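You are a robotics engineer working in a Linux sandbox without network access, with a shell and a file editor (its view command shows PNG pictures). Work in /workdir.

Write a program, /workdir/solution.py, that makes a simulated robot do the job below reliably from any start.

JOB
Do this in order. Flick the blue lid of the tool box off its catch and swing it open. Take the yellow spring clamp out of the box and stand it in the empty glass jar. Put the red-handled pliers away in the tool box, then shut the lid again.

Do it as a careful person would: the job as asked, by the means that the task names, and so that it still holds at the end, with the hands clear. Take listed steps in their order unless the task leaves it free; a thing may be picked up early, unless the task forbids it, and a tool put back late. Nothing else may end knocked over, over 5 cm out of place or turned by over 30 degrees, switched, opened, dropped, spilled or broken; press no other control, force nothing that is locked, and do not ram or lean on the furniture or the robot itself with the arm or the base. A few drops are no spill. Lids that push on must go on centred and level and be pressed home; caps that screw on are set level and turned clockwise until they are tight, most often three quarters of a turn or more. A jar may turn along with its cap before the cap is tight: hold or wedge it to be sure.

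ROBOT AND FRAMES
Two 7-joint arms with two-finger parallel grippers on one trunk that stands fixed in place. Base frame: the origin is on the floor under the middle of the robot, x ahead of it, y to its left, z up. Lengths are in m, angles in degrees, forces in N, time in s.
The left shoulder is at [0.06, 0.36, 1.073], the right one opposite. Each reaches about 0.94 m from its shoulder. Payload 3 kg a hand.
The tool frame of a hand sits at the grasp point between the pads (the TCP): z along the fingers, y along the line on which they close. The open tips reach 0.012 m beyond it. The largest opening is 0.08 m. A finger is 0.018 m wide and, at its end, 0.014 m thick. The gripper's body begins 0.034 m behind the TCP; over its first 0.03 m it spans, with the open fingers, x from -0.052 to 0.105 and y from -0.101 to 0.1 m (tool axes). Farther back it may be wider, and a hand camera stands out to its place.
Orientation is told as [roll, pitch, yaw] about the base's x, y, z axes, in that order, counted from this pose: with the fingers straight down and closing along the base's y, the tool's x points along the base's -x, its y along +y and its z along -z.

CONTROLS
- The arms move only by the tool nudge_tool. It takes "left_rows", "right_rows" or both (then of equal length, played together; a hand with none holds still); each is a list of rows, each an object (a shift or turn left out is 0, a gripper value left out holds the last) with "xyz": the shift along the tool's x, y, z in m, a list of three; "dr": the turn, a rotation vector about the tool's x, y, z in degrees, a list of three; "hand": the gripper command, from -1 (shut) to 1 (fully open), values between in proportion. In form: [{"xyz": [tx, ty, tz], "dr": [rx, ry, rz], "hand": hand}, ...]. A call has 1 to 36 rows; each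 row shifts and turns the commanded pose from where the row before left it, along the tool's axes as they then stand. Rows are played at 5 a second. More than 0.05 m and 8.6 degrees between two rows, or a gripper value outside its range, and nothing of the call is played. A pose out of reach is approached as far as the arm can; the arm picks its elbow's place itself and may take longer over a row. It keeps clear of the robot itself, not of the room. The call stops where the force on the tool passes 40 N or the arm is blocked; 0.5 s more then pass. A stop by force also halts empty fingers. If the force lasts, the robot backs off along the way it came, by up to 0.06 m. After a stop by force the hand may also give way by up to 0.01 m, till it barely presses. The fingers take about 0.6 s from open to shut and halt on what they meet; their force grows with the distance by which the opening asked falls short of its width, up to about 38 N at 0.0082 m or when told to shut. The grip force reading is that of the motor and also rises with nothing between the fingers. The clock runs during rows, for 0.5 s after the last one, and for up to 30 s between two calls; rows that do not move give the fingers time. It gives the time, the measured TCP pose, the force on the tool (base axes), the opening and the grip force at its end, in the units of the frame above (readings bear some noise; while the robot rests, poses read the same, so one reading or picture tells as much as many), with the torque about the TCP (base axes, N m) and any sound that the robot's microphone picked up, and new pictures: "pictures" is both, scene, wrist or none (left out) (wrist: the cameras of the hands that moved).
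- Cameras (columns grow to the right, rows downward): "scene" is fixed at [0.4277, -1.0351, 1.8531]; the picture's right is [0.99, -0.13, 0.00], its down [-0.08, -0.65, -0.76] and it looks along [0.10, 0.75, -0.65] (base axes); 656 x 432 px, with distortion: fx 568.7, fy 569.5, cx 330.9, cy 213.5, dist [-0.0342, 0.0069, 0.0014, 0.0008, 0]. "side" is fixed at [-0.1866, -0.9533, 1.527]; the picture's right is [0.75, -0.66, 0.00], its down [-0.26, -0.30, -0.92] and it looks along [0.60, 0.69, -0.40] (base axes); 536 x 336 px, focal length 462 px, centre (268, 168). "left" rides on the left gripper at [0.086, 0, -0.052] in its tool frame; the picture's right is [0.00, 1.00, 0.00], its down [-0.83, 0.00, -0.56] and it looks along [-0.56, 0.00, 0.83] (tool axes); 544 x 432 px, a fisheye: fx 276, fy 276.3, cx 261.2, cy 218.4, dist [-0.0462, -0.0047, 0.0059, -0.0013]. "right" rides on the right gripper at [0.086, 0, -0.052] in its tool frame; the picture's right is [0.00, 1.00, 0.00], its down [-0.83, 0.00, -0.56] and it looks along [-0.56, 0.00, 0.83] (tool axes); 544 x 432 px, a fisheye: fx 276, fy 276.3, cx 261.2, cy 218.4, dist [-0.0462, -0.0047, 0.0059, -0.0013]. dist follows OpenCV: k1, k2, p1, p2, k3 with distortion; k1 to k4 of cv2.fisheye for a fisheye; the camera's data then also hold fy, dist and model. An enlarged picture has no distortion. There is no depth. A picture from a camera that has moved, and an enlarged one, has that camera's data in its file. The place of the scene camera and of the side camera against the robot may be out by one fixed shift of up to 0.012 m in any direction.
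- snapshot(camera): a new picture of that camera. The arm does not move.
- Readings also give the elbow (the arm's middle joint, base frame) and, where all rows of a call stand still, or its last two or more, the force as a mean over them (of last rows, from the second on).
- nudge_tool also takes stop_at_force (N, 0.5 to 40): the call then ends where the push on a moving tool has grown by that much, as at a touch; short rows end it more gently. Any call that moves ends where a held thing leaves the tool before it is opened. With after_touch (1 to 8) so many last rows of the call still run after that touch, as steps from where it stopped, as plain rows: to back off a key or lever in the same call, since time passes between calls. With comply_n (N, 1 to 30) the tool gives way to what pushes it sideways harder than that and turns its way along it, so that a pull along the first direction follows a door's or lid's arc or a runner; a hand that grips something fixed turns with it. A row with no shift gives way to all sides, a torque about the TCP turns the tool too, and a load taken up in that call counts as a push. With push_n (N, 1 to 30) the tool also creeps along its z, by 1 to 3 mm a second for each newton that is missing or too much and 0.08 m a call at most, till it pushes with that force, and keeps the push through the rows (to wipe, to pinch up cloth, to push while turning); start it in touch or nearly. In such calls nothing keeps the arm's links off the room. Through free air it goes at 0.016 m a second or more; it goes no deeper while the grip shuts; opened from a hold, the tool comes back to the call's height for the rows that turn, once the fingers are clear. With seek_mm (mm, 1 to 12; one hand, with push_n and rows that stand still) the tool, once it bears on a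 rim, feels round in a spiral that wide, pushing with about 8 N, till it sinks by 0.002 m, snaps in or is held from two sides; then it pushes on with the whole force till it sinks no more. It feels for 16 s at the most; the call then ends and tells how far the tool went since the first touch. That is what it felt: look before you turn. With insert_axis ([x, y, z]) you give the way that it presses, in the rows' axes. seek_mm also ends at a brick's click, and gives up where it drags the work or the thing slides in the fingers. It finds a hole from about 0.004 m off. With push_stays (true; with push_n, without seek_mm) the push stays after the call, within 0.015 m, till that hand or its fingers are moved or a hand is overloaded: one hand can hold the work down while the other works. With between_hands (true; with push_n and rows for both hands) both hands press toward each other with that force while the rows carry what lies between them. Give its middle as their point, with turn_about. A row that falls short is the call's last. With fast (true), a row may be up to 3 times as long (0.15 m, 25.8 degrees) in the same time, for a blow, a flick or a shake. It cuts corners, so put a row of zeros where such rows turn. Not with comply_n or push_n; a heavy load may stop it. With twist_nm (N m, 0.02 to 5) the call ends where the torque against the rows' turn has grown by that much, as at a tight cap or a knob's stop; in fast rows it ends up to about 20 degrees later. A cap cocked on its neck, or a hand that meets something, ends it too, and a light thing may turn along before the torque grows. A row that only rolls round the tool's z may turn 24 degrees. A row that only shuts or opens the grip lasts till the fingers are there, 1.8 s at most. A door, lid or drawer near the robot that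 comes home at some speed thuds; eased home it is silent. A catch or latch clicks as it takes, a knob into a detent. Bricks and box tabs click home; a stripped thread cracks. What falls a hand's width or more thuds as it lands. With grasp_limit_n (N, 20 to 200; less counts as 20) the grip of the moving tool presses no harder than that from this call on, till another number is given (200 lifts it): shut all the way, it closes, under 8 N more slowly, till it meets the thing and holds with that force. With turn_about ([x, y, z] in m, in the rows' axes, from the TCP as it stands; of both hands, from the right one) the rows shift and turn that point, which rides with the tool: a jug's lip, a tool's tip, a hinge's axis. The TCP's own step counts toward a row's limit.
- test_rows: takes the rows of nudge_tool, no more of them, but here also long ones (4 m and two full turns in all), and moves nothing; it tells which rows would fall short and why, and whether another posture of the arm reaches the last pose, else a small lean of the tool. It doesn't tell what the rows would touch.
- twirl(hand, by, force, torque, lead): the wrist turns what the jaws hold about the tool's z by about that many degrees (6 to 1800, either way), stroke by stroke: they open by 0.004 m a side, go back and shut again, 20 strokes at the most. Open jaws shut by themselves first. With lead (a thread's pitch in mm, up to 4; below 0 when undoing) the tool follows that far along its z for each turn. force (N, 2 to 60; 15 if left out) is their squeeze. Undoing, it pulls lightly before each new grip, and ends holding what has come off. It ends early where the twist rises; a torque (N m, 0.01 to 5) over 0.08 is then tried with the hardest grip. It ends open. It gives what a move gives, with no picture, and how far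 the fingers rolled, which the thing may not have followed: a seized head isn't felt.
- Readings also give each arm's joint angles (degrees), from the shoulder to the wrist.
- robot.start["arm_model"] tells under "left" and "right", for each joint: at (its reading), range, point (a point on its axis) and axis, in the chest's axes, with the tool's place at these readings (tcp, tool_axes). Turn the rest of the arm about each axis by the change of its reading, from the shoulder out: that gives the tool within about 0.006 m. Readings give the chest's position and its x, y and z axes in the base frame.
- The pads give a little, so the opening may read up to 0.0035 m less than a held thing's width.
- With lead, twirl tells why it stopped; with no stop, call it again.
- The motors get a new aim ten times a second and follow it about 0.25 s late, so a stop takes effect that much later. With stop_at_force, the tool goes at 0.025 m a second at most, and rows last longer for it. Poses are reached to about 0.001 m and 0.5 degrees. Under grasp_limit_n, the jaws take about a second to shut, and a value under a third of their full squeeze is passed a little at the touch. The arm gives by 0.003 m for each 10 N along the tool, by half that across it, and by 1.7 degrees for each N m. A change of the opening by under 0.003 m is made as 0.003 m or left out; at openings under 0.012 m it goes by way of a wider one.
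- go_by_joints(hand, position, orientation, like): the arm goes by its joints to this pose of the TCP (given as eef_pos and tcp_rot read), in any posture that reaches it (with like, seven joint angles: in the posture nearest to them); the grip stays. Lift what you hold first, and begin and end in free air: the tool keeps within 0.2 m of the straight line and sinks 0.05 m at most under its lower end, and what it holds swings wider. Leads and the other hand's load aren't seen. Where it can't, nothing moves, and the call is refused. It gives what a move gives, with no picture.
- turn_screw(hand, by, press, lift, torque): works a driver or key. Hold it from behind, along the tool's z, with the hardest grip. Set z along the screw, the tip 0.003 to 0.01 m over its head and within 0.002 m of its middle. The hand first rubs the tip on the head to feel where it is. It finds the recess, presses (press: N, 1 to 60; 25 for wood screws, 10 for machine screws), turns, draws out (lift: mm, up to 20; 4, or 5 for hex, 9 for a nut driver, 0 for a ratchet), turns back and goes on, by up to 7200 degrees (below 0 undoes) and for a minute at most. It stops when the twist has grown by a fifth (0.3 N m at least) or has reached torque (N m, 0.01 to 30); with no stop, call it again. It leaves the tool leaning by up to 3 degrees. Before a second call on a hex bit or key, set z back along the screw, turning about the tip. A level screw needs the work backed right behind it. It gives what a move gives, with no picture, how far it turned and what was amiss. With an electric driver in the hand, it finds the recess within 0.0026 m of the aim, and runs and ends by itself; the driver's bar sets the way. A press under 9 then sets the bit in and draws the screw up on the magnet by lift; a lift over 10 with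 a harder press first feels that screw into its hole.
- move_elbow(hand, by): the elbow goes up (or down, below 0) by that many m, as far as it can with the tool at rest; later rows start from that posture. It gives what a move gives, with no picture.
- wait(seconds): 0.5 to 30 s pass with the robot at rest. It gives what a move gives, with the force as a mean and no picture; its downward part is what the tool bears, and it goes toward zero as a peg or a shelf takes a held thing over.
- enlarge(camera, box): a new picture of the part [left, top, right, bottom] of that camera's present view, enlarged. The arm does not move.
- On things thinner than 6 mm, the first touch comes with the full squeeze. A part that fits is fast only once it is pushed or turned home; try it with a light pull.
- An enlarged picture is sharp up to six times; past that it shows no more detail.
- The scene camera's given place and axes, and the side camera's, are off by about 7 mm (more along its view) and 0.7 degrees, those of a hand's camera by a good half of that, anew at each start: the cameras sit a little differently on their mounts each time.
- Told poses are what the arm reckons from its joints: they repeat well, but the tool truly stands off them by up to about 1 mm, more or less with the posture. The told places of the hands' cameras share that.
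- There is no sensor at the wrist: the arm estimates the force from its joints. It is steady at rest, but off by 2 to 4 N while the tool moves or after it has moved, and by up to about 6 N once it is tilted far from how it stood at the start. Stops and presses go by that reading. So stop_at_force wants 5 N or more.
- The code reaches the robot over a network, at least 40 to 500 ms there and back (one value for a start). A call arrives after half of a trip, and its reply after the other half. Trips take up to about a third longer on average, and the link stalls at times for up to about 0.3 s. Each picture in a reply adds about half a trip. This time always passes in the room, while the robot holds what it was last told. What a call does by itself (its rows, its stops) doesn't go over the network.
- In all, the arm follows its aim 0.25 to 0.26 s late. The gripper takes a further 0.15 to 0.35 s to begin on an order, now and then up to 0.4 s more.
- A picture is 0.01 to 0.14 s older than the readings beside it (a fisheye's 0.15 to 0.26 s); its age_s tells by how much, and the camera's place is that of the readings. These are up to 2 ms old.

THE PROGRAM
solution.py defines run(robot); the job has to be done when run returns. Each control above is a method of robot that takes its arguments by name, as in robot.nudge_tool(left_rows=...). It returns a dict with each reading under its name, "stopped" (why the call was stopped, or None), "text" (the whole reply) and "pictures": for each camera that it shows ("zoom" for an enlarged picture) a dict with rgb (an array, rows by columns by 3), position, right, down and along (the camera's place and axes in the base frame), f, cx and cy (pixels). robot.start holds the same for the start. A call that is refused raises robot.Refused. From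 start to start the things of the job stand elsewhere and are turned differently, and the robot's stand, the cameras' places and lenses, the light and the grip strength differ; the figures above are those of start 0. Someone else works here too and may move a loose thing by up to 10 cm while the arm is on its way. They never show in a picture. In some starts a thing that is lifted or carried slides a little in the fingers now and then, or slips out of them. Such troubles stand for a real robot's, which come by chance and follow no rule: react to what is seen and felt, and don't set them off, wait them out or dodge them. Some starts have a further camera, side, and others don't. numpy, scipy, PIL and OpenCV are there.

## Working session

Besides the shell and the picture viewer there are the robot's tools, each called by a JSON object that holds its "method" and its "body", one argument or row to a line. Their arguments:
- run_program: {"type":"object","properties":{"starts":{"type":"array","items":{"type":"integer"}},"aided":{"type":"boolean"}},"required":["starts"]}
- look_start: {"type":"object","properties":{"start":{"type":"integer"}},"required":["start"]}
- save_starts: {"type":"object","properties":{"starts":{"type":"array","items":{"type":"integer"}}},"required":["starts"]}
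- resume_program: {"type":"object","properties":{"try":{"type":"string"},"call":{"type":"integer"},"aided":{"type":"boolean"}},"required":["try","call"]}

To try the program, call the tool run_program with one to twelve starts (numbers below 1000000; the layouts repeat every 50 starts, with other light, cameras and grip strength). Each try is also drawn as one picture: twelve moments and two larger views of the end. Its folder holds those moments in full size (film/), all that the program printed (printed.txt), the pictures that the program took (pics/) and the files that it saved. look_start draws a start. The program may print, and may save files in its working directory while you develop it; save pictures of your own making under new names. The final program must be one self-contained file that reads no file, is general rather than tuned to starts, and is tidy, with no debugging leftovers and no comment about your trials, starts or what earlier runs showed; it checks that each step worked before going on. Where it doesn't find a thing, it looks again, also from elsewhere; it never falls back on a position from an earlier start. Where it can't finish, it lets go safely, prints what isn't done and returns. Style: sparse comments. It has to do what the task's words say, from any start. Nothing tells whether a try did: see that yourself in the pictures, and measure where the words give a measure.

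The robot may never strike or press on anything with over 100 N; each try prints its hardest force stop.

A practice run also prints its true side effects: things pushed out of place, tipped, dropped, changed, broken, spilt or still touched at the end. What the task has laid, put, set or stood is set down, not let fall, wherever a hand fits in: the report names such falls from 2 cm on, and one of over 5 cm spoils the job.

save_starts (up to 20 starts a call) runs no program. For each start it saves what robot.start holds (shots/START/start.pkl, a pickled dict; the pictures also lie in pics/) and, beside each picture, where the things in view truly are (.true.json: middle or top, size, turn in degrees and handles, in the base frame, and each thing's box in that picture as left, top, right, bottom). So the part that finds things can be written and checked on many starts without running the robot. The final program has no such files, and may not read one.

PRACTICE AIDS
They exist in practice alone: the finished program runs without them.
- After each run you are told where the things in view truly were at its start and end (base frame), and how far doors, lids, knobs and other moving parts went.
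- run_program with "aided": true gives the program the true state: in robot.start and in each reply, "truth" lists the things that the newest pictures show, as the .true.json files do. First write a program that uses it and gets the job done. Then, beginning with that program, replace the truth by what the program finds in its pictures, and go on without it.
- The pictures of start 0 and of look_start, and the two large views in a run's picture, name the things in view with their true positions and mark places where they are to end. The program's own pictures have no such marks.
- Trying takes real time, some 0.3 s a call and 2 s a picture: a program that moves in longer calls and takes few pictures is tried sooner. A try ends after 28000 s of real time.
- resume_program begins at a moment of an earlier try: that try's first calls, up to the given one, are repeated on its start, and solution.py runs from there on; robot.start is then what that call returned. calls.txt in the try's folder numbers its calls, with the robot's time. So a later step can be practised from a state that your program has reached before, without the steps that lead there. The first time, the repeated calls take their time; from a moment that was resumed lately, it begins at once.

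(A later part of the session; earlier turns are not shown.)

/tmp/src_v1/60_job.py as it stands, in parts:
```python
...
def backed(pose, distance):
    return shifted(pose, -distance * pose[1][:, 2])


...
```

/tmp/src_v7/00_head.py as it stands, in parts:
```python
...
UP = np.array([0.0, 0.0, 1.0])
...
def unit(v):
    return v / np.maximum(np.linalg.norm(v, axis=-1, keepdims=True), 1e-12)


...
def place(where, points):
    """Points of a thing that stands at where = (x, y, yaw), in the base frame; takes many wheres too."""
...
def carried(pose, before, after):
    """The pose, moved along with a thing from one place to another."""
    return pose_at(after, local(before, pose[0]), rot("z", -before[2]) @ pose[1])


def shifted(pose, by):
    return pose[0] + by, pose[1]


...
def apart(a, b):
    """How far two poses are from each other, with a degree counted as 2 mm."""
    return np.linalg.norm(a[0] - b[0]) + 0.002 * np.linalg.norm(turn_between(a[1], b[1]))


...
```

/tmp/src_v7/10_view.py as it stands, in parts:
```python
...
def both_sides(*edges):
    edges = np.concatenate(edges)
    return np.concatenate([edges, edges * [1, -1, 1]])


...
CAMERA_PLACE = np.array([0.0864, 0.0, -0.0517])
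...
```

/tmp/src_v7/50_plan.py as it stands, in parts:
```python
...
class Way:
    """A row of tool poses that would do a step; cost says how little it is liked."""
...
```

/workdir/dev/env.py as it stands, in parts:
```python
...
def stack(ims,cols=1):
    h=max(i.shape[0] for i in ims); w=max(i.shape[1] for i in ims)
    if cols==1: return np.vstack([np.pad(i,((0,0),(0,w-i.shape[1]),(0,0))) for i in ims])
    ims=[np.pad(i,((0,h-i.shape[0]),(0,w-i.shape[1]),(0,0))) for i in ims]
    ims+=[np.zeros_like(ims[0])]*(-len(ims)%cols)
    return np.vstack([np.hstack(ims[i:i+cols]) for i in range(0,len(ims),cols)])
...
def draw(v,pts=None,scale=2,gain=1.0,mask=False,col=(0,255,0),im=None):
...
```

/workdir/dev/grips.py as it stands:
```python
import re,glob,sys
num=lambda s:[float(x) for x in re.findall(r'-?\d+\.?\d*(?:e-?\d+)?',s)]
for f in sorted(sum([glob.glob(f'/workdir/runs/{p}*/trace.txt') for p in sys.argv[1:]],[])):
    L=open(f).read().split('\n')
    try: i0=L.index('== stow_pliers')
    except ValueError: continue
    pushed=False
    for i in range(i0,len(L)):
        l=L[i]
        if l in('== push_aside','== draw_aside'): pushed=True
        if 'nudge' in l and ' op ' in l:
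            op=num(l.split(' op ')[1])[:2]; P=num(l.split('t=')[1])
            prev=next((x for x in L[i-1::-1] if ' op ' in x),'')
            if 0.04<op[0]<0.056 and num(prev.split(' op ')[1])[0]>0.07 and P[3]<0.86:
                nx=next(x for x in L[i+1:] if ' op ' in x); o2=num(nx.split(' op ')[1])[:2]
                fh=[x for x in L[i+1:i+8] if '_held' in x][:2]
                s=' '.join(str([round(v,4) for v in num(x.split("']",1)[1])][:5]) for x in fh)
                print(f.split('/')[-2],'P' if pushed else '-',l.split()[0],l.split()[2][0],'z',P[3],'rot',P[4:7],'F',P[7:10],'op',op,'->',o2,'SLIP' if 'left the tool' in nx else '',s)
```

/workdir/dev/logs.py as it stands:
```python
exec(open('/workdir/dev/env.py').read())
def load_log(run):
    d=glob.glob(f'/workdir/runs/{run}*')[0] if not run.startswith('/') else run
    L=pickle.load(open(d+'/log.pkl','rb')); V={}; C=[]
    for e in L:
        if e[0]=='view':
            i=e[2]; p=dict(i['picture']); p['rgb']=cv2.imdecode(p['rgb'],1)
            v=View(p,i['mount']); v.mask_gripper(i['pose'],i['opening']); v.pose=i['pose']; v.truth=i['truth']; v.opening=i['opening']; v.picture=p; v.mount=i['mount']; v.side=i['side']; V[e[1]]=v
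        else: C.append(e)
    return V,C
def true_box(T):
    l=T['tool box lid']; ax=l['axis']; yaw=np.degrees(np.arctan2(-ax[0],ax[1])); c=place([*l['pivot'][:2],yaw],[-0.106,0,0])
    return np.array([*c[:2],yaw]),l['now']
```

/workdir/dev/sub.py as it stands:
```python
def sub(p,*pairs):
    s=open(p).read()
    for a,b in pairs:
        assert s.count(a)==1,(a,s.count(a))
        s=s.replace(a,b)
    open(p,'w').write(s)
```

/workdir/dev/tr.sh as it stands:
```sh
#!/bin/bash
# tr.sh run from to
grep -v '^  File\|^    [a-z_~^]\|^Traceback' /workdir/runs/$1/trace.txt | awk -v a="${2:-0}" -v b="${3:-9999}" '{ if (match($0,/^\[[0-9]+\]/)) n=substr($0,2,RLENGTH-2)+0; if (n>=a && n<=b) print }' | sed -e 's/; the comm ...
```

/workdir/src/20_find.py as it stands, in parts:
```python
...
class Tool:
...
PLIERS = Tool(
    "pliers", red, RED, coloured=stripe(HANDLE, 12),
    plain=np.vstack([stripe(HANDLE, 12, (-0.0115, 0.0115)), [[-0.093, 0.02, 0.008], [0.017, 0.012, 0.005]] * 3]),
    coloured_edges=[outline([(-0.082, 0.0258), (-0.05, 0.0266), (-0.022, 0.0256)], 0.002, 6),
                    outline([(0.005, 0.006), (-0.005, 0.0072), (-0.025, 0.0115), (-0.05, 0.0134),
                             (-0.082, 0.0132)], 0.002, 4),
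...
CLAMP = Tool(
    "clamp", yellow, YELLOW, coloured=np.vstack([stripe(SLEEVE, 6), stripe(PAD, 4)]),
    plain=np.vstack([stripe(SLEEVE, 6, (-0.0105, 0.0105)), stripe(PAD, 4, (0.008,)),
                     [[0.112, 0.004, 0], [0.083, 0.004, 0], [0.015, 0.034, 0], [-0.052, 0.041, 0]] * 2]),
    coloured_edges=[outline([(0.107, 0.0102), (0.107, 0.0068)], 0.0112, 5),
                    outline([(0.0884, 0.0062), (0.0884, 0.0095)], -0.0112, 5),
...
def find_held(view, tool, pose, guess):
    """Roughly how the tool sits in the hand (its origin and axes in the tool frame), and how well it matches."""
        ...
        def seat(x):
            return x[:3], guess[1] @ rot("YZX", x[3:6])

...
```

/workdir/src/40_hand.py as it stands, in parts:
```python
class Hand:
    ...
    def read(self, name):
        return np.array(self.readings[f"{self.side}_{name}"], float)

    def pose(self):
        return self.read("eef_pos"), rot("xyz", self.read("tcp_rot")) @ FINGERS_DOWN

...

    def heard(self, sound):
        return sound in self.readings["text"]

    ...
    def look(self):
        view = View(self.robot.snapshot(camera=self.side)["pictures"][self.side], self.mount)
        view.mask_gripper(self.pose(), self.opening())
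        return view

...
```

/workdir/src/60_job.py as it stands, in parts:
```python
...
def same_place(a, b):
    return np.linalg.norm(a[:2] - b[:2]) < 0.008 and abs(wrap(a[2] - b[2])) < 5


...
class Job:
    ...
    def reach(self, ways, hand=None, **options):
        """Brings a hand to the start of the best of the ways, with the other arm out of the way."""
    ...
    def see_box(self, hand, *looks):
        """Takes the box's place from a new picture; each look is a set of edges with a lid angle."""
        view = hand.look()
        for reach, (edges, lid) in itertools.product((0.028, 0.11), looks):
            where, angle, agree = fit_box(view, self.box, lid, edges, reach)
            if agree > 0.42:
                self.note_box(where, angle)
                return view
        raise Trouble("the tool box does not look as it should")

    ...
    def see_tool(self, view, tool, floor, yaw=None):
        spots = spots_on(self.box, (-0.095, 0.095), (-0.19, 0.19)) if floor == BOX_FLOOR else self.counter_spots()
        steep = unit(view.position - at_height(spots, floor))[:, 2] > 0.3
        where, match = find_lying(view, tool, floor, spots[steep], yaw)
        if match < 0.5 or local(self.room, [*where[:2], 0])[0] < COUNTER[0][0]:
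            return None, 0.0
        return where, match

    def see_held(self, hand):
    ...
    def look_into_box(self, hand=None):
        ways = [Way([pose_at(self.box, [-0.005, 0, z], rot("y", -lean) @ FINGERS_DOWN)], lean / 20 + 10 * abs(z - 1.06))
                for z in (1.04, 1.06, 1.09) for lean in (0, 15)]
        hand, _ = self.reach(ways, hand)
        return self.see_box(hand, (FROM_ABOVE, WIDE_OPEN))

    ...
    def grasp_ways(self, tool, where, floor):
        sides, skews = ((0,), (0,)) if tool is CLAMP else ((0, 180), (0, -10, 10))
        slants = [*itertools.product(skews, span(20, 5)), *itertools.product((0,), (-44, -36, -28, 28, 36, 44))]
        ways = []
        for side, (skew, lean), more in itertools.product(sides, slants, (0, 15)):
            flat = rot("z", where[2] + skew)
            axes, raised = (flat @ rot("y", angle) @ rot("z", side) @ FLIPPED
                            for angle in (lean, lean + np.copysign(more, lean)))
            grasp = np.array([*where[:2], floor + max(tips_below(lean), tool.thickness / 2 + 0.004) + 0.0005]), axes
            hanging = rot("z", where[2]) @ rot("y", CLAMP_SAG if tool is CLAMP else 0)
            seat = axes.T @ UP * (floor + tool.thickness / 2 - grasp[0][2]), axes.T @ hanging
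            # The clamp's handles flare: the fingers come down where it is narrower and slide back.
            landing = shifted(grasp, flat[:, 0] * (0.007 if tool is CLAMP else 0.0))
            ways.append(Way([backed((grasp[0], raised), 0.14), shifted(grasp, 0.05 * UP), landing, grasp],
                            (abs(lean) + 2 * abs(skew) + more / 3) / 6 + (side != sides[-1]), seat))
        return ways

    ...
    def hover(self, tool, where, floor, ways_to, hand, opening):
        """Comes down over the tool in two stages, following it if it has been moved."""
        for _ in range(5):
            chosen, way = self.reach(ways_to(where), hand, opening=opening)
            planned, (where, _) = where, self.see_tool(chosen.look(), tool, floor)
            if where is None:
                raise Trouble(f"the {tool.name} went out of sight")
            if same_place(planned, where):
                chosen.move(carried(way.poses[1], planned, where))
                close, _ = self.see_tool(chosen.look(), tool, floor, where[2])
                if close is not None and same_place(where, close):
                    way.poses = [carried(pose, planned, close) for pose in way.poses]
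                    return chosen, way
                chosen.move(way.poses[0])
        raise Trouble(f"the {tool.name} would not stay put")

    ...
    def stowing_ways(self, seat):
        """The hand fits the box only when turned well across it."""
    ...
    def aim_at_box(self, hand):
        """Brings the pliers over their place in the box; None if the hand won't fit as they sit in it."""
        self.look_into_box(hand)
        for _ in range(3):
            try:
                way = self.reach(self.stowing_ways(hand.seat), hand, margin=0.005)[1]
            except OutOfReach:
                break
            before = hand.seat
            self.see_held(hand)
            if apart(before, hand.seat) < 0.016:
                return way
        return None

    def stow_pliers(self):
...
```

```bash
cd /workdir && W=230 dev/tr.sh 047_start93 70 125; python dev/grips.py 047 | cut -c1-220; grep -h -A1 "fit_held.*pliers" runs/047*/trace.txt | grep bite | tr '\n' ' '
```

```text
[70] nudge right t=135.8 [0.0571, -0.7875, 1.0904] [-0.2, -28.9, -14.7] F [-0.4, 0.2, -2.2] op 0.0795 0.1 q [-19, -75, -67, 141, -44, 70, -42]
== stow_pliers
== locate
[71] nudge right t=142.7 [0.7453, -0.138, 1.1194] [-0.2, -0.3, -45.5] F [0.2, -0.3, -1.2] op 0.0795 0.0 q [16, 33, 2, 64, -2, 83, 64]
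 travel right [18. 32. 1. 65. -0. 82. 64.] True
[72] look right 
 > find_lying 16 ['pliers'] (([ 0.8676, -0.0544, 184.375 ]), (0.97019607))
== hover
[73] nudge right t=146.0 [0.8041, -0.0608, 0.9584] [-0.4, -28.0, 4.6] F [-0.7, -0.1, -0.6] op 0.0795 0.2 q [19, 41, 4, 83, -22, 30, 34]
 travel right [ 19. 41. 4. 84. -22. 30. 34.] True
[74] look right 
 > find_lying 17 ['pliers'] (([ 0.8644, -0.0541, 184.75 ]), (0.8678632))
[75] nudge right t=148.1 [0.8674, -0.0567, 0.8848] [-0.4, -27.9, 4.5] F [0.8, -2.0, -0.5] op 0.0795 0.2 q [19, 62, 4, 58, -20, 35, 29]
[76] nudge right t=148.9 [0.8646, -0.0543, 0.8858] [0.3, -28.3, 4.6] F [-0.4, -2.1, -0.7] op 0.0795 0.0 q [19, 61, 4, 59, -20, 34, 29]
[77] look right 
 > find_lying 18 ['pliers'] (([ 0.8584, -0.0551, 184.375 ]), (0.5508566))
[78] nudge right t=150.4 [0.8578, -0.0552, 0.8634] [0.4, -28.3, 4.6] F [-1.3, -1.5, -0.4] op 0.0795 0.0 q [19, 61, 4, 62, -20, 30, 30]
[79] nudge right t=152.9 [0.8581, -0.0553, 0.8356] [0.3, -28.3, 4.6] F [0.0, -0.4, -0.5] op 0.0795 0.0 q [19, 65, 3, 60, -20, 29, 31]
[80] nudge right t=154.9 [0.8581, -0.0553, 0.8355] [0.1, -28.3, 4.7] F [0.1, -0.7, -0.7] op 0.0479 22.0 q [19, 65, 3, 60, -20, 29, 31]
[81] nudge right t=157.8 [0.7922, -0.0605, 0.9581] [0.2, -28.1, 4.7] F [0.3, -0.1, -4.1] op 0.0479 21.7 q [20, 39, 3, 87, -21, 28, 34]
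[82] look right 
 > find_held 19 ['pliers'] (([0.011 , 0.0002, 0.0006]), ([30. , 0.9375, 0. ]), (0.5218034876717461))
 > fit_held 19 ['pliers'] (([ 0.0114, 0.0004, -0.0012]), ([34.4408, 0.7392, 0.3636]), (0.4307692307692308))
 bite 17.4
== aim_at_box
[83] nudge right t=163.2 [0.5046, -0.4357, 1.0566] [0.3, -0.1, -44.6] F [1.1, 1.1, -3.0] op 0.0479 22.2 q [0, -16, -9, 138, -3, 57, 37]
[84] nudge right t=164.2 [0.5053, -0.434, 1.0605] [-0.1, 0.1, -44.6] F [0.3, 0.0, -2.4] op 0.0479 21.8 q [0, -16, -9, 137, -3, 58, 37]
 travel right [ -1. -16. -8. 138. -3. 58. 37.] True
[85] look right 
 > fit_box 20 [] (([ 0.5088, -0.4373, -44.8123]), (104.96492214272895), (0.6623376623376623))
[86] nudge right t=167.1 [0.5122, -0.4511, 1.0237] [0.4, -14.4, -86.2] F [0.8, 0.6, -2.1] op 0.0479 21.6 q [-9, -13, 1, 141, -18, 49, 90]
 travel right [ -9. -13. 1. 142. -18. 49. 91.] True
[87] look right 
 > find_held 21 ['pliers'] (([ 0.0158, 0.0005, -0.002 ]), ([29.9336, 1.6459, 0.4206]), (0.5672330972883436))
 > fit_held 21 ['pliers'] (([ 0.0144, -0.0002, -0.0039]), ([34.7207, -0.6867, 1.0787]), (0.5409836065573771))
 bite 17.5
== lay_down
[88] nudge right t=171.9 [0.5108, -0.4495, 0.9422] [0.4, -14.4, -86.2] F [-1.1, 2.2, -2.4] op 0.0475 21.3 q [-10, -4, 2, 146, -23, 37, 96] stopped in row 18 (right hand): the force on the tool changed by as much as was asked; the 
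[89] nudge right t=173.8 [0.5122, -0.4534, 1.0241] [0.4, -14.3, -86.2] F [0.2, -0.3, -3.4] op 0.0473 20.9 q [-9, -13, 1, 141, -18, 50, 90]
Trying to put the pliers in the box: the pliers met something on the way down.
== stow_pliers
== aim_at_box
[90] nudge right t=176.1 [0.5054, -0.436, 1.0607] [0.2, 0.0, -45.1] F [0.1, -0.5, -2.7] op 0.0473 20.7 q [-1, -16, -8, 138, -2, 58, 37]
 travel right [ -1. -16. -8. 138. -3. 58. 37.] True
[91] look right 
 > fit_box 22 [] (([ 0.5091, -0.4375, -44.7527]), (104.97122138733299), (0.6153846153846154))
[92] nudge right t=181.6 [0.5056, -0.4222, 1.0221] [0.7, -15.0, 91.7] F [-0.2, 1.2, -2.3] op 0.0473 20.9 q [20, -13, -32, 138, 9, 57, -108]
 travel right [ 21. -13. -32. 138. 9. 57. -108.] True
[93] look right 
 > find_held 23 ['pliers'] (([ 0.0167, -0.0003, -0.0006]), ([34.7207, -0.6867, 1.0787]), (-1.8561618162493687e-06))
[94] nudge right t=183.1 [0.5059, -0.4225, 1.0528] [0.6, -14.9, 92.2] F [0.3, -0.4, -3.0] op 0.0473 20.3 q [19, -15, -31, 136, 8, 62, -107]
[95] nudge right t=183.9 [0.5052, -0.4191, 1.0511] [1.1, -14.6, 91.5] F [-0.8, -0.5, -2.9] op 0.0473 21.3 q [19, -15, -30, 136, 7, 61, -105]
== lay_on_counter
[96] nudge right t=188.6 [0.7839, -0.1026, 0.9702] [1.0, -24.7, 73.0] F [0.5, -1.0, -3.0] op 0.0473 20.4 q [28, 41, -17, 79, 40, 55, -79]
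 travel right [ 29. 41. -18. 79. 41. 55. -79.] True
== lay_down
[97] nudge right t=195.3 [0.7846, -0.1038, 0.8376] [0.9, -24.9, 73.1] F [0.4, -0.3, -0.9] op 0.0473 20.7 q [26, 52, -13, 79, 46, 45, -86] stopped in row 30 (right hand): the force on the tool changed by as much as was asked; the c
[98] nudge right t=197.2 [0.7845, -0.1037, 0.8376] [0.9, -24.9, 73.1] F [0.1, -0.3, -1.1] op 0.0633 0.1 q [26, 52, -13, 79, 46, 45, -86]
[99] nudge right t=199.7 [0.7829, -0.1011, 0.9701] [1.2, -24.6, 73.5] F [0.3, 0.5, -2.2] op 0.0633 0.1 q [27, 41, -15, 79, 39, 55, -78]
Trying to put the pliers in the box: the pliers sat askew in the fingers.
== stow_pliers
== locate
[100] nudge right t=205.3 [0.7013, -0.0927, 1.1204] [0.0, 0.1, -45.5] F [0.5, 0.1, -1.4] op 0.0633 0.0 q [55, 34, -46, 74, 24, 82, 56]
 travel right [ 55. 33. -46. 74. 23. 82. 56.] True
[101] look right 
 > find_lying 24 ['pliers'] (([ 0.787 , -0.0954, 254.125 ]), (0.9448031))
== hover
[102] nudge right t=208.7 [0.7831, -0.106, 0.9727] [-0.4, 4.7, -106.0] F [-0.1, -0.4, -1.1] op 0.0633 0.1 q [45, 54, -46, 64, 42, 74, 108]
 travel right [ 46. 54. -47. 65. 43. 74. 107.] True
[103] nudge right t=210.2 [0.783, -0.1063, 0.9725] [-0.4, 4.7, -105.9] F [-0.2, -0.3, -1.1] op 0.08 0.1 q [45, 54, -46, 64, 42, 74, 108]
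[104] look right 
 > find_lying 25 ['pliers'] (([ 0.7868, -0.0964, 253.75 ]), (0.99193764))
[105] nudge right t=212.0 [0.7865, -0.0957, 0.8834] [0.0, 4.9, -106.3] F [-0.6, 0.1, -0.7] op 0.08 0.1 q [45, 62, -44, 65, 46, 67, 107]
[106] look right 
 > find_lying 26 ['pliers'] (([ 0.7865, -0.0962, 253.75 ]), (0.9903716))
[107] nudge right t=213.5 [0.7859, -0.0961, 0.8615] [0.0, 4.9, -106.3] F [0.0, -0.1, -0.4] op 0.08 0.1 q [45, 63, -43, 65, 47, 65, 106]
[108] nudge right t=216.0 [0.7857, -0.0957, 0.8332] [0.0, 5.0, -106.3] F [-0.5, 0.4, -0.2] op 0.08 0.0 q [44, 65, -42, 65, 48, 63, 106]
[109] nudge right t=217.9 [0.7857, -0.0958, 0.8331] [0.0, 4.9, -106.3] F [-0.9, -0.1, -0.3] op 0.0484 21.6 q [44, 65, -42, 65, 48, 63, 106]
[110] nudge right t=220.8 [0.783, -0.1067, 0.9736] [0.0, 4.9, -106.3] F [0.4, -0.6, -2.4] op 0.0484 22.5 q [46, 54, -47, 65, 43, 74, 108]
[111] look right 
 > find_held 27 ['pliers'] (([-0.0021, 0. , 0.0076]), ([ 177.25 , 0.9375, -180. ]), (0.9888784790039062))
 > fit_held 27 ['pliers'] (([ 0.0015, -0.0002, 0.0037]), ([173.5687, -0.1682, 179.1633]), (0.8728813559322034))
 bite 17.0
== aim_at_box
[112] nudge right t=225.8 [0.5052, -0.4323, 1.0622] [0.0, 0.1, -44.9] F [0.4, 0.0, -2.9] op 0.0484 21.9 q [56, -33, -59, 136, -31, 66, 60]
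 travel right [ 58. -34. -61. 136. -33. 66. 61.] True
[113] look right 
 > fit_box 28 [] (([ 0.5082, -0.4383, -44.7788]), (104.97494459241892), (0.7662337662337663))
[114] nudge right t=228.4 [0.5109, -0.4413, 1.0283] [0.4, 6.1, -78.6] F [0.0, 0.4, -3.0] op 0.0484 21.8 q [54, -25, -63, 137, -20, 58, 83]
[115] nudge right t=229.3 [0.5118, -0.4428, 1.0258] [0.9, 6.6, -78.4] F [0.5, 0.6, -3.4] op 0.0484 21.5 q [55, -26, -64, 137, -20, 58, 83]
 travel right [ 55. -26. -64. 137. -20. 58. 83.] True
[116] look right 
 > find_held 29 ['pliers'] (([-0.0002, -0.0002, 0.0061]), ([174.5822, 0.7546, 179.1663]), (0.9721819755766127))
 > fit_held 29 ['pliers'] (([ 0.0019, -0.0003, 0.0025]), ([174.8047, -0.4478, 179.44 ]), (0.7033898305084746))
 bite 18.2
== lay_down
[117] nudge right t=237.7 [0.5115, -0.4432, 0.8478] [0.8, 6.6, -78.4] F [-0.2, 0.2, -2.4] op 0.0484 21.6 q [104, -23, -121, 143, -27, 30, 84]
[118] nudge right t=239.8 [0.5114, -0.4437, 0.8374] [0.5, 6.5, -78.5] F [0.8, -0.4, -3.0] op 0.0484 22.0 q [107, -24, -124, 142, -29, 30, 86] stopped in row 6 (right hand): the force on the tool changed by as much as was asked; th
[119] nudge right t=241.7 [0.5123, -0.444, 0.8381] [1.0, 6.5, -78.5] F [1.1, 0.1, 0.7] op 0.0642 0.1 q [106, -24, -124, 143, -29, 29, 86]
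[120] nudge right t=244.9 [0.5109, -0.4437, 1.0262] [1.3, 6.4, -78.5] F [0.2, 0.6, -1.9] op 0.0645 0.0 q [53, -25, -63, 138, -19, 57, 82]
[121] look right 
 > find_lying 30 ['pliers'] (([ 0.5121, -0.4446, 280.75 ]), (0.9712245))
== shut_lid
== lower_lid
[122] go_by right t=249.6 [0.5178, -0.4508, 1.0487] [3.4, -2.5, -40.3] F [0.4, -0.1, -1.6] op 0.0645 0.0 q [53, -30, -61, 137, -29, 58, 51]
[123] go_by right t=251.4 [0.5259, -0.4576, 1.0753] [-4.4, -9.9, -2.2] F [0.8, -0.7, -2.0] op 0.0645 0.1 q [53, -34, -58, 138, -40, 58, 20]
[124] go_by right t=253.0 [0.534, -0.4667, 1.1062] [-17.9, -7.5, 35.8] F [-0.9, -0.7, -0.1] op 0.0645 0.0 q [52, -39, -56, 138, -50, 58, -11]
[125] go_by right t=254.6 [0.5522, -0.4836, 1.13] [-25.2, 8.2, 67.3] F [-0.2, -1.2, -0.5] op 0.0645 0.0 q [54, -38, -56, 135, -58, 59, -43]
047_start119 P [85] l z 0.8343 rot [-0.1, -9.8, -38.3] F [-0.7, -1.8, 3.2] op [0.0494, 44.9] -> [0.0802, 0.2]  
047_start119 P [96] l z 0.8341 rot [0.3, -10.0, -36.6] F [0.4, 0.0, 1.0] op [0.0483, 44.6] -> [0.0483, 44.8]  [0.0017, -0.0, 0.0064, -168.75, 1.875] [0.0046, 0.0001, 0.0023, -169.5174, 0.6576]
047_start145 P [89] l z 0.8324 rot [0.1, -0.3, 29.8] F [-0.4, -1.7, 4.7] op [0.0478, 35.0] -> [0.0478, 35.1]  [0.0221, 0.0006, -0.0067, 28.0, 1.3125] [-0.0034, 0.0011, 0.0052, 2.7196, -1.0927]
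047_start93 - [80] r z 0.8355 rot [0.1, -28.3, 4.7] F [0.1, -0.7, -0.7] op [0.0479, 22.0] -> [0.0479, 21.7]  [0.011, 0.0002, 0.0006, 30.0, 0.9375] [0.0114, 0.0004, -0.0012, 34.4408, 0.7392]
047_start93 - [109] r z 0.8331 rot [0.0, 4.9, -106.3] F [-0.9, -0.1, -0.3] op [0.0484, 21.6] -> [0.0484, 22.5]  [-0.0021, 0.0, 0.0076, 177.25, 0.9375] [0.0015, -0.0002, 0.0037, 173.5687, -0.1682]
047_start95 P [81] l z 0.8325 rot [-0.1, -0.1, -39.0] F [-3.7, -2.1, 6.9] op [0.0484, 30.2] -> [0.0484, 29.7]  [0.0055, -0.0001, 0.0062, -0.0, -1.5] [0.0016, 0.0007, 0.0035, 2.7006, -0.2602]
   bite 18.1    bite 18.0    bite 17.9    bite 14.9    bite 15.1    bite 17.4    bite 17.5    bite 17.0    bite 18.2    bite 16.7    bite 16.8 
```

```bash
cd /workdir && cat > dev/showheld.py <<'E'
exec(open('/workdir/dev/logs.py').read())
V,C=load_log(sys.argv[1]); ims=[]
F={e[1]:e for e in C if e[0]=='fit_held'}; Y={e[1]:e for e in C if e[0]=='find_lying'}
for k in map(int,sys.argv[2:]):
    v=V[k]; P=None
    if k in F:
        tool=CLAMP if F[k][2][0]=='clamp' else PLIERS; seat=F[k][3][0]
        P=v.pose[0]+(seat[0]+both_sides(*tool.coloured_edges,*tool.grey_edges)[:,0]@seat[1].T)@v.pose[1].T
    elif k in Y and Y[k][3][0] is not None:
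        tool=CLAMP if Y[k][2][0]=='clamp' else PLIERS
        P=place(Y[k][3][0],both_sides(*tool.coloured_edges,*tool.grey_edges)[:,0]+(Y[k][2][1]+tool.thickness/2)*UP)
    ims.append(draw(v,P,scale=1.4,mask=True))
cv2.imwrite('pics/show.png',stack(ims,2))
E
python dev/showheld.py 047_start93 18 19 21 23
```

```text
(no output)
```

View /workdir/pics/show.png

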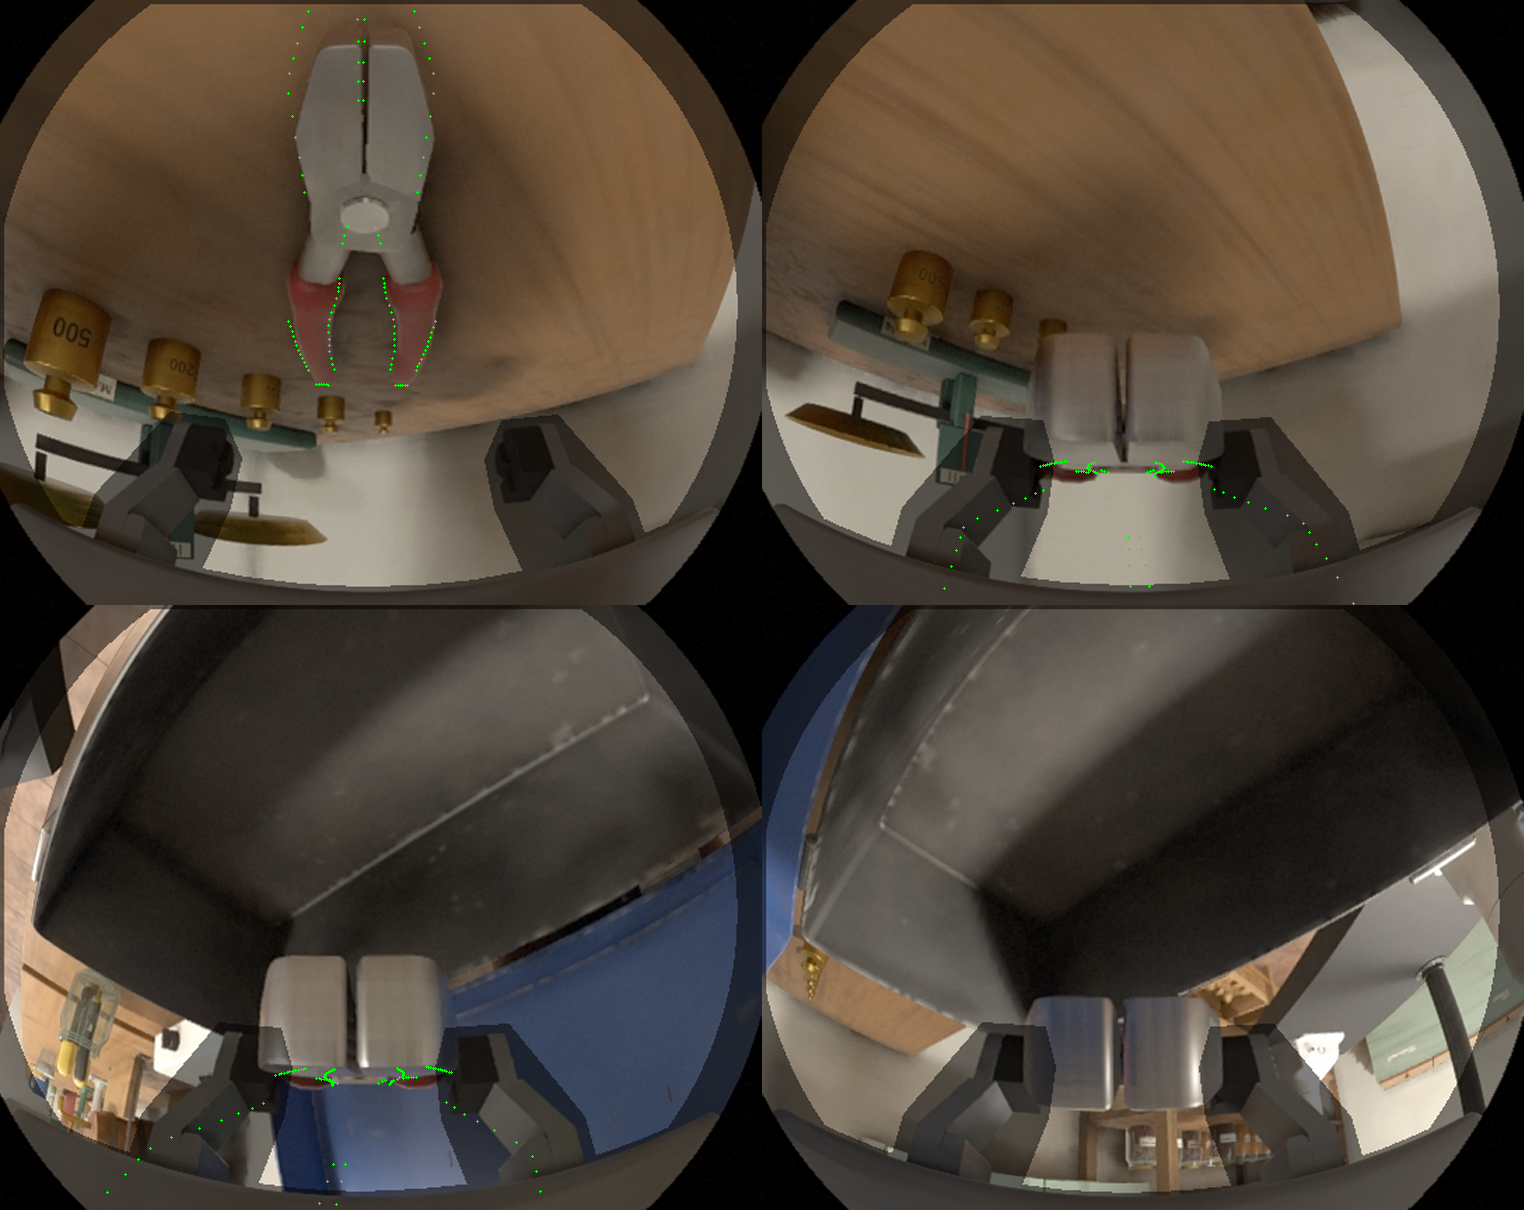

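```bash
cd /workdir && python - <<'E'
import sys; sys.path.insert(0,'dev')
from sub import sub
sub('src/40_hand.py',
("""    def heard(self, sound):""","""    def sees_edge_on(self):
        \"\"\"Whether the camera looks along the held thing, so that a picture won't tell how it sits.\"\"\"
        origin, axes = self.seat
        return abs(unit(CAMERA_PLACE - origin) @ axes[:, 2]) < 0.27

    def heard(self, sound):"""))
sub('src/60_job.py',
("""        view = hand.look()
        seat, match = find_held(view, hand.held, hand.pose(), hand.seat)
""","""        view = hand.look()
        if hand.held is PLIERS and hand.sees_edge_on():
            return view
        seat, match = find_held(view, hand.held, hand.pose(), hand.seat)
"""),
("""            ways.append(Way([backed((grasp[0], raised), 0.14), shifted(grasp, 0.05 * UP), landing, grasp],
                            (abs(lean) + 2 * abs(skew) + more / 3) / 6 + (side != sides[-1]), seat))
""","""            low_camera = max(0.035 - (axes @ CAMERA_PLACE)[2], 0.0)
            cost = (abs(lean) + 2 * abs(skew) + more / 3) / 6 + (side != sides[-1]) + 200 * low_camera
            ways.append(Way([backed((grasp[0], raised), 0.14), shifted(grasp, 0.05 * UP), landing, grasp], cost, seat))
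"""),
("""                close, _ = self.see_tool(chosen.look(), tool, floor, where[2])
                if close is not None and same_place(where, close):
                    way.poses = [carried(pose, planned, close) for pose in way.poses]
""","""                close, match = self.see_tool(chosen.look(), tool, floor, where[2])
                if close is not None and same_place(where, close):
                    way.poses = [carried(pose, planned, close if match > 0.7 else where) for pose in way.poses]
"""),
("""        \"\"\"Brings the pliers over their place in the box; None if the hand won't fit as they sit in it.\"\"\"
        self.look_into_box(hand)
        for _ in range(3):
            try:
                way = self.reach(self.stowing_ways(hand.seat), hand, margin=0.005)[1]
            except OutOfReach:
                break
            before = hand.seat
            self.see_held(hand)
            if apart(before, hand.seat) < 0.016:
                return way
        return None
""","""        \"\"\"Brings the pliers over their place in the box; None if they have to be taken another way first.\"\"\"
        if hand.sees_edge_on():
            return None
        self.look_into_box(hand)
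        for _ in range(3):
            try:
                way = self.reach(self.stowing_ways(hand.seat), hand, margin=0.005)[1]
            except OutOfReach:
                break
            before = hand.seat
            self.see_held(hand)
            if hand.sees_edge_on():
                break
            if apart(before, hand.seat) < 0.016:
                return way
        return None
"""))
E
awk 'length>120' src/*.py; grep -h -B1 "fit_held" runs/03[678]*/trace.txt runs/04[237]*/trace.txt | grep -c pliers; (time bash dev/fakeall.sh) 2>&1 | tail -56 | cut -c1-170
```

```text
188
1 ok calls 80 rows 596 surve:0 l l (0,47) open_:0 r (c lean 0 cost 0.0) move_:0 r l l (p lean 0 cost 0.0) stow_:0 l (0,47) l shut_:0 17 s
3 ok calls 87 rows 569 surve:0 l l (0,31) open_:0 r (c lean 0 cost 0.0) move_:0 r l l (p lean 10 cost 3.5) stow_:4 l (0,31) l shut_:5 16 s
5 ok calls 82 rows 587 surve:0 l l (0,47) open_:0 r (c lean 0 cost 0.0) move_:0 r l l (p lean 0 cost 0.0) stow_:3 r (0,47) r shut_:0 18 s
7 ok calls 85 rows 570 surve:0 l l (0,47) open_:0 r (c lean 0 cost 0.0) move_:0 r l l (p lean 0 cost 0.0) stow_:3 r (0,47) r shut_:4 17 s
9 ok calls 89 rows 550 surve:0 l l (0,47) open_:0 r (c lean 0 cost 0.0) move_:0 r l l (p lean 0 cost 0.0) stow_:4 r (0,47) r shut_:4 16 s
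11 ok calls 81 rows 601 surve:0 l l (0,47) open_:0 r (c lean 0 cost 0.0) move_:0 r l l (p lean 0 cost 1.0) stow_:2 r (0,47) r shut_:0 17 s
13 ok calls 82 rows 592 surve:0 l l (0,47) open_:0 r (c lean 0 cost 0.0) move_:0 r l l (p lean 5 cost 1.8) stow_:3 r (0,47) r shut_:0 16 s
15 ok calls 83 rows 593 surve:0 l l (0,47) open_:0 r (c lean 0 cost 0.0) move_:0 r l l (p lean 0 cost 1.0) stow_:4 r (0,47) r shut_:0 16 s
17 ok calls 83 rows 587 surve:0 l l (0,47) open_:0 r (c lean 0 cost 0.0) move_:0 r l l (p lean 0 cost 0.0) stow_:4 r (0,47) r shut_:0 14 s
19 ok calls 91 rows 660 surve:0 l l (0,31) open_:0 r (c lean 0 cost 0.0) move_:0 r l l (p lean 12 cost 1.8) PUSH(-0.045,0,90,0) l l (p lean 0 cost 0.0) stow_:3 r (0,31) r
21 ok calls 83 rows 586 surve:0 l l (0,47) open_:0 r (c lean 0 cost 0.0) move_:0 r l l (p lean 0 cost 0.0) stow_:4 r (0,47) r shut_:0 15 s
23 ok calls 83 rows 599 surve:0 l l (0,47) open_:0 r (c lean 0 cost 0.0) move_:0 r l l (p lean 0 cost 1.0) stow_:4 r (0,47) r shut_:0 15 s
25 ok calls 83 rows 604 surve:0 l l (0,47) open_:0 r (c lean 0 cost 0.0) move_:0 r l l (p lean 15 cost 4.0) stow_:4 r (0,47) r shut_:0 16 s
27 ok calls 83 rows 577 surve:0 l l (0,47) open_:0 r (c lean 0 cost 0.0) move_:0 r l l (p lean 0 cost 1.0) stow_:2 r (0,47) r shut_:3 17 s
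29 ok calls 83 rows 592 surve:0 l l (0,47) open_:0 r (c lean 0 cost 0.0) move_:0 r l l (p lean 0 cost 1.0) stow_:4 r (0,47) r shut_:0 15 s
31 ok calls 83 rows 593 surve:0 l l (0,47) open_:0 r (c lean 0 cost 0.0) move_:0 r l l (p lean 10 cost 3.5) stow_:4 r (0,47) r shut_:0 16 s
33 ok calls 90 rows 551 surve:0 l l (0,31) open_:0 r (c lean 0 cost 0.0) move_:0 r l l (p lean 10 cost 2.5) stow_:4 l (0,31) l shut_:5 15 s
35 ok calls 81 rows 583 surve:0 l l (0,47) open_:0 r (c lean 0 cost 0.0) move_:0 r l l (p lean 0 cost 0.0) stow_:2 r (0,47) r shut_:0 15 s
37 ok calls 84 rows 584 surve:0 l l (0,31) open_:0 r (c lean 0 cost 0.0) move_:0 r l l (p lean 0 cost 0.0) stow_:2 r (0,31) r shut_:4 15 s
39 ok calls 80 rows 579 surve:0 l l (0,47) open_:0 r (c lean 0 cost 0.0) move_:0 r l l (p lean 0 cost 0.0) stow_:0 l (0,47) l shut_:0 16 s
41 ok calls 86 rows 558 surve:0 l l (0,31) open_:0 r (c lean 0 cost 0.0) move_:0 r l l (p lean 0 cost 0.0) stow_:2 r (0,31) r shut_:7 15 s
43 ok calls 103 rows 487 surve:0 l r (-15,47) open_:13 r (c lean 0 cost 0.0) move_:0 r r (p lean 36 cost 6.0) stow_:14 r (0,47) r shut_:5 14 s
45 ok calls 92 rows 658 surve:0 l l (0,47) open_:0 r (c lean 0 cost 0.0) move_:0 r l l (p lean 12 cost 1.8) PUSH(-0.045,0,-90,0) l l (p lean 0 cost 1.0) stow_:4 r (0,47) 
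47 ok calls 83 rows 589 surve:0 l l (0,47) open_:0 r (c lean 0 cost 0.0) move_:0 r l l (p lean 0 cost 0.0) stow_:4 r (0,47) r shut_:0 16 s
49 ok calls 89 rows 545 surve:0 l l (0,47) open_:0 r (c lean 0 cost 0.0) move_:0 r l l (p lean 0 cost 0.0) stow_:4 r (0,47) r shut_:4 16 s
0 ok calls 81 rows 589 surve:0 l l (0,47) open_:0 r (c lean 0 cost 0.0) move_:0 r l l (p lean 0 cost 0.0) stow_:2 r (0,47) r shut_:0 17 s
2 ok calls 92 rows 656 surve:0 l l (0,47) open_:0 r (c lean 0 cost 0.0) move_:0 r l l (p lean 12 cost 1.5) PUSH(-0.045,0,-90,0) l l (p lean 0 cost 1.0) stow_:4 r (0,47) r
4 ok calls 81 rows 595 surve:0 l l (0,47) open_:0 r (c lean 0 cost 0.0) move_:0 r l l (p lean 0 cost 1.8) stow_:2 r (0,47) r shut_:0 16 s
6 ok calls 82 rows 572 surve:0 l l (0,47) open_:0 r (c lean 0 cost 0.0) move_:0 r l l (p lean 28 cost 4.7) stow_:2 r (0,47) r shut_:2 18 s
8 ok calls 82 rows 592 surve:0 l l (0,47) open_:0 r (c lean 0 cost 0.0) move_:0 r l l (p lean 5 cost 0.8) stow_:3 r (0,47) r shut_:0 18 s
10 ok calls 81 rows 586 surve:0 l l (0,47) open_:0 r (c lean 0 cost 0.0) move_:0 r l l (p lean 15 cost 2.5) stow_:2 r (0,47) r shut_:0 16 s
12 ok calls 92 rows 664 surve:0 l l (0,47) open_:0 r (c lean 0 cost 0.0) move_:0 r l l (p lean 12 cost 1.3) PUSH(-0.045,0,-90,0) l l (p lean 0 cost 1.0) stow_:4 r (0,47) 
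14 ok calls 80 rows 585 surve:0 l l (0,47) open_:0 r (c lean 0 cost 0.0) move_:0 r l l (p lean 0 cost 0.0) stow_:0 l (0,47) l shut_:0 15 s
16 ok calls 83 rows 598 surve:0 l l (0,47) open_:0 r (c lean 0 cost 0.0) move_:0 r l l (p lean 0 cost 0.0) stow_:4 r (0,47) r shut_:0 16 s
18 ok calls 87 rows 564 surve:0 l l (0,47) open_:0 r (c lean 0 cost 0.0) move_:0 r l l (p lean 36 cost 6.8) stow_:9 r (0,47) r shut_:0 17 s
20 ok calls 83 rows 593 surve:0 l l (0,47) open_:0 r (c lean 0 cost 0.0) move_:0 r l l (p lean 0 cost 0.0) stow_:4 r (0,47) r shut_:0 15 s
22 ok calls 87 rows 569 surve:0 l l (0,47) open_:0 r (c lean 0 cost 0.8) move_:0 r l l (p lean 0 cost 0.0) stow_:4 l (0,47) l shut_:5 16 s
24 ok calls 81 rows 589 surve:0 l l (0,47) open_:0 r (c lean 0 cost 0.0) move_:0 r l l (p lean 10 cost 1.7) stow_:2 r (0,47) r shut_:0 16 s
26 ok calls 86 rows 573 surve:0 l l (0,47) open_:0 r (c lean 0 cost 0.0) move_:0 r l l (p lean 20 cost 5.2) stow_:4 r (0,47) r shut_:0 16 s
28 ok calls 84 rows 594 surve:0 l l (0,31) open_:0 r (c lean 0 cost 0.0) move_:0 r l l (p lean 28 cost 5.5) stow_:6 r (0,31) r shut_:0 14 s
30 ok calls 87 rows 544 surve:0 l l (0,47) open_:0 r (c lean 0 cost 0.0) move_:0 r l l (p lean 0 cost 0.0) stow_:2 r (0,47) r shut_:4 17 s
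32 ok calls 83 rows 584 surve:0 l l (0,47) open_:0 r (c lean 0 cost 0.0) move_:0 r l l (p lean 0 cost 0.0) stow_:4 r (0,47) r shut_:0 15 s
34 ok calls 83 rows 582 surve:0 l l (0,47) open_:0 r (c lean 0 cost 0.0) move_:0 r l l (p lean 0 cost 0.0) stow_:4 r (0,47) r shut_:0 15 s
36 ok calls 84 rows 549 surve:0 l l (0,47) open_:0 r (c lean 0 cost 0.0) move_:0 r l l (p lean 0 cost 1.0) stow_:2 l (0,47) l shut_:0 16 s
38 ok calls 81 rows 591 surve:0 l l (0,31) open_:0 r (c lean 0 cost 0.0) move_:0 r l l (p lean 0 cost 0.0) stow_:2 r (0,31) r shut_:0 15 s
40 ok calls 83 rows 587 surve:0 l l (0,47) open_:0 r (c lean 0 cost 0.0) move_:0 r l l NOROUTE (p lean 15 cost 3.3) stow_:4 r (0,47) r shut_:0 16 s
42 ok calls 83 rows 588 surve:0 l l (0,47) open_:0 r (c lean 0 cost 0.0) move_:0 r l l (p lean 0 cost 0.0) stow_:4 r (0,47) r shut_:0 16 s
44 ok calls 80 rows 590 surve:0 l l (0,47) open_:0 r (c lean 0 cost 0.0) move_:0 r l l (p lean 0 cost 0.0) stow_:0 l (0,47) l shut_:0 17 s
46 ok calls 83 rows 583 surve:0 l l (0,47) open_:0 r (c lean 0 cost 0.0) move_:0 r l l (p lean 0 cost 0.0) stow_:4 r (0,47) r shut_:0 15 s
48 ok calls 81 rows 589 surve:0 l l (0,47) open_:0 r (c lean 0 cost 0.0) move_:0 r l l (p lean 5 cost 2.7) stow_:2 r (0,47) r shut_:0 16 s

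real	6m48.961s
user	13m1.832s
sys	0m12.375s
```

```bash
cd /workdir && ls && wc -l src/*.py && cat dev/build.sh && dev/build.sh && wc -l solution.py
```

```text
dev
pics
runs
shots
solution.py
src
start0
  108 src/00_head.py
  167 src/10_view.py
  291 src/20_find.py
   89 src/30_arm.py
  142 src/40_hand.py
  171 src/50_plan.py
  652 src/60_job.py
 1620 total
#!/bin/bash
cd /workdir
cat src/[0-8]*.py > solution.py
if [ "$1" != final ]; then cat dev/hooks.py >> solution.py; [ -n "$1" ] && cat "$1" >> solution.py; fi
python -c "import ast;ast.parse(open('solution.py').read())" && wc -l solution.py
1700 solution.py
1700 solution.py
```

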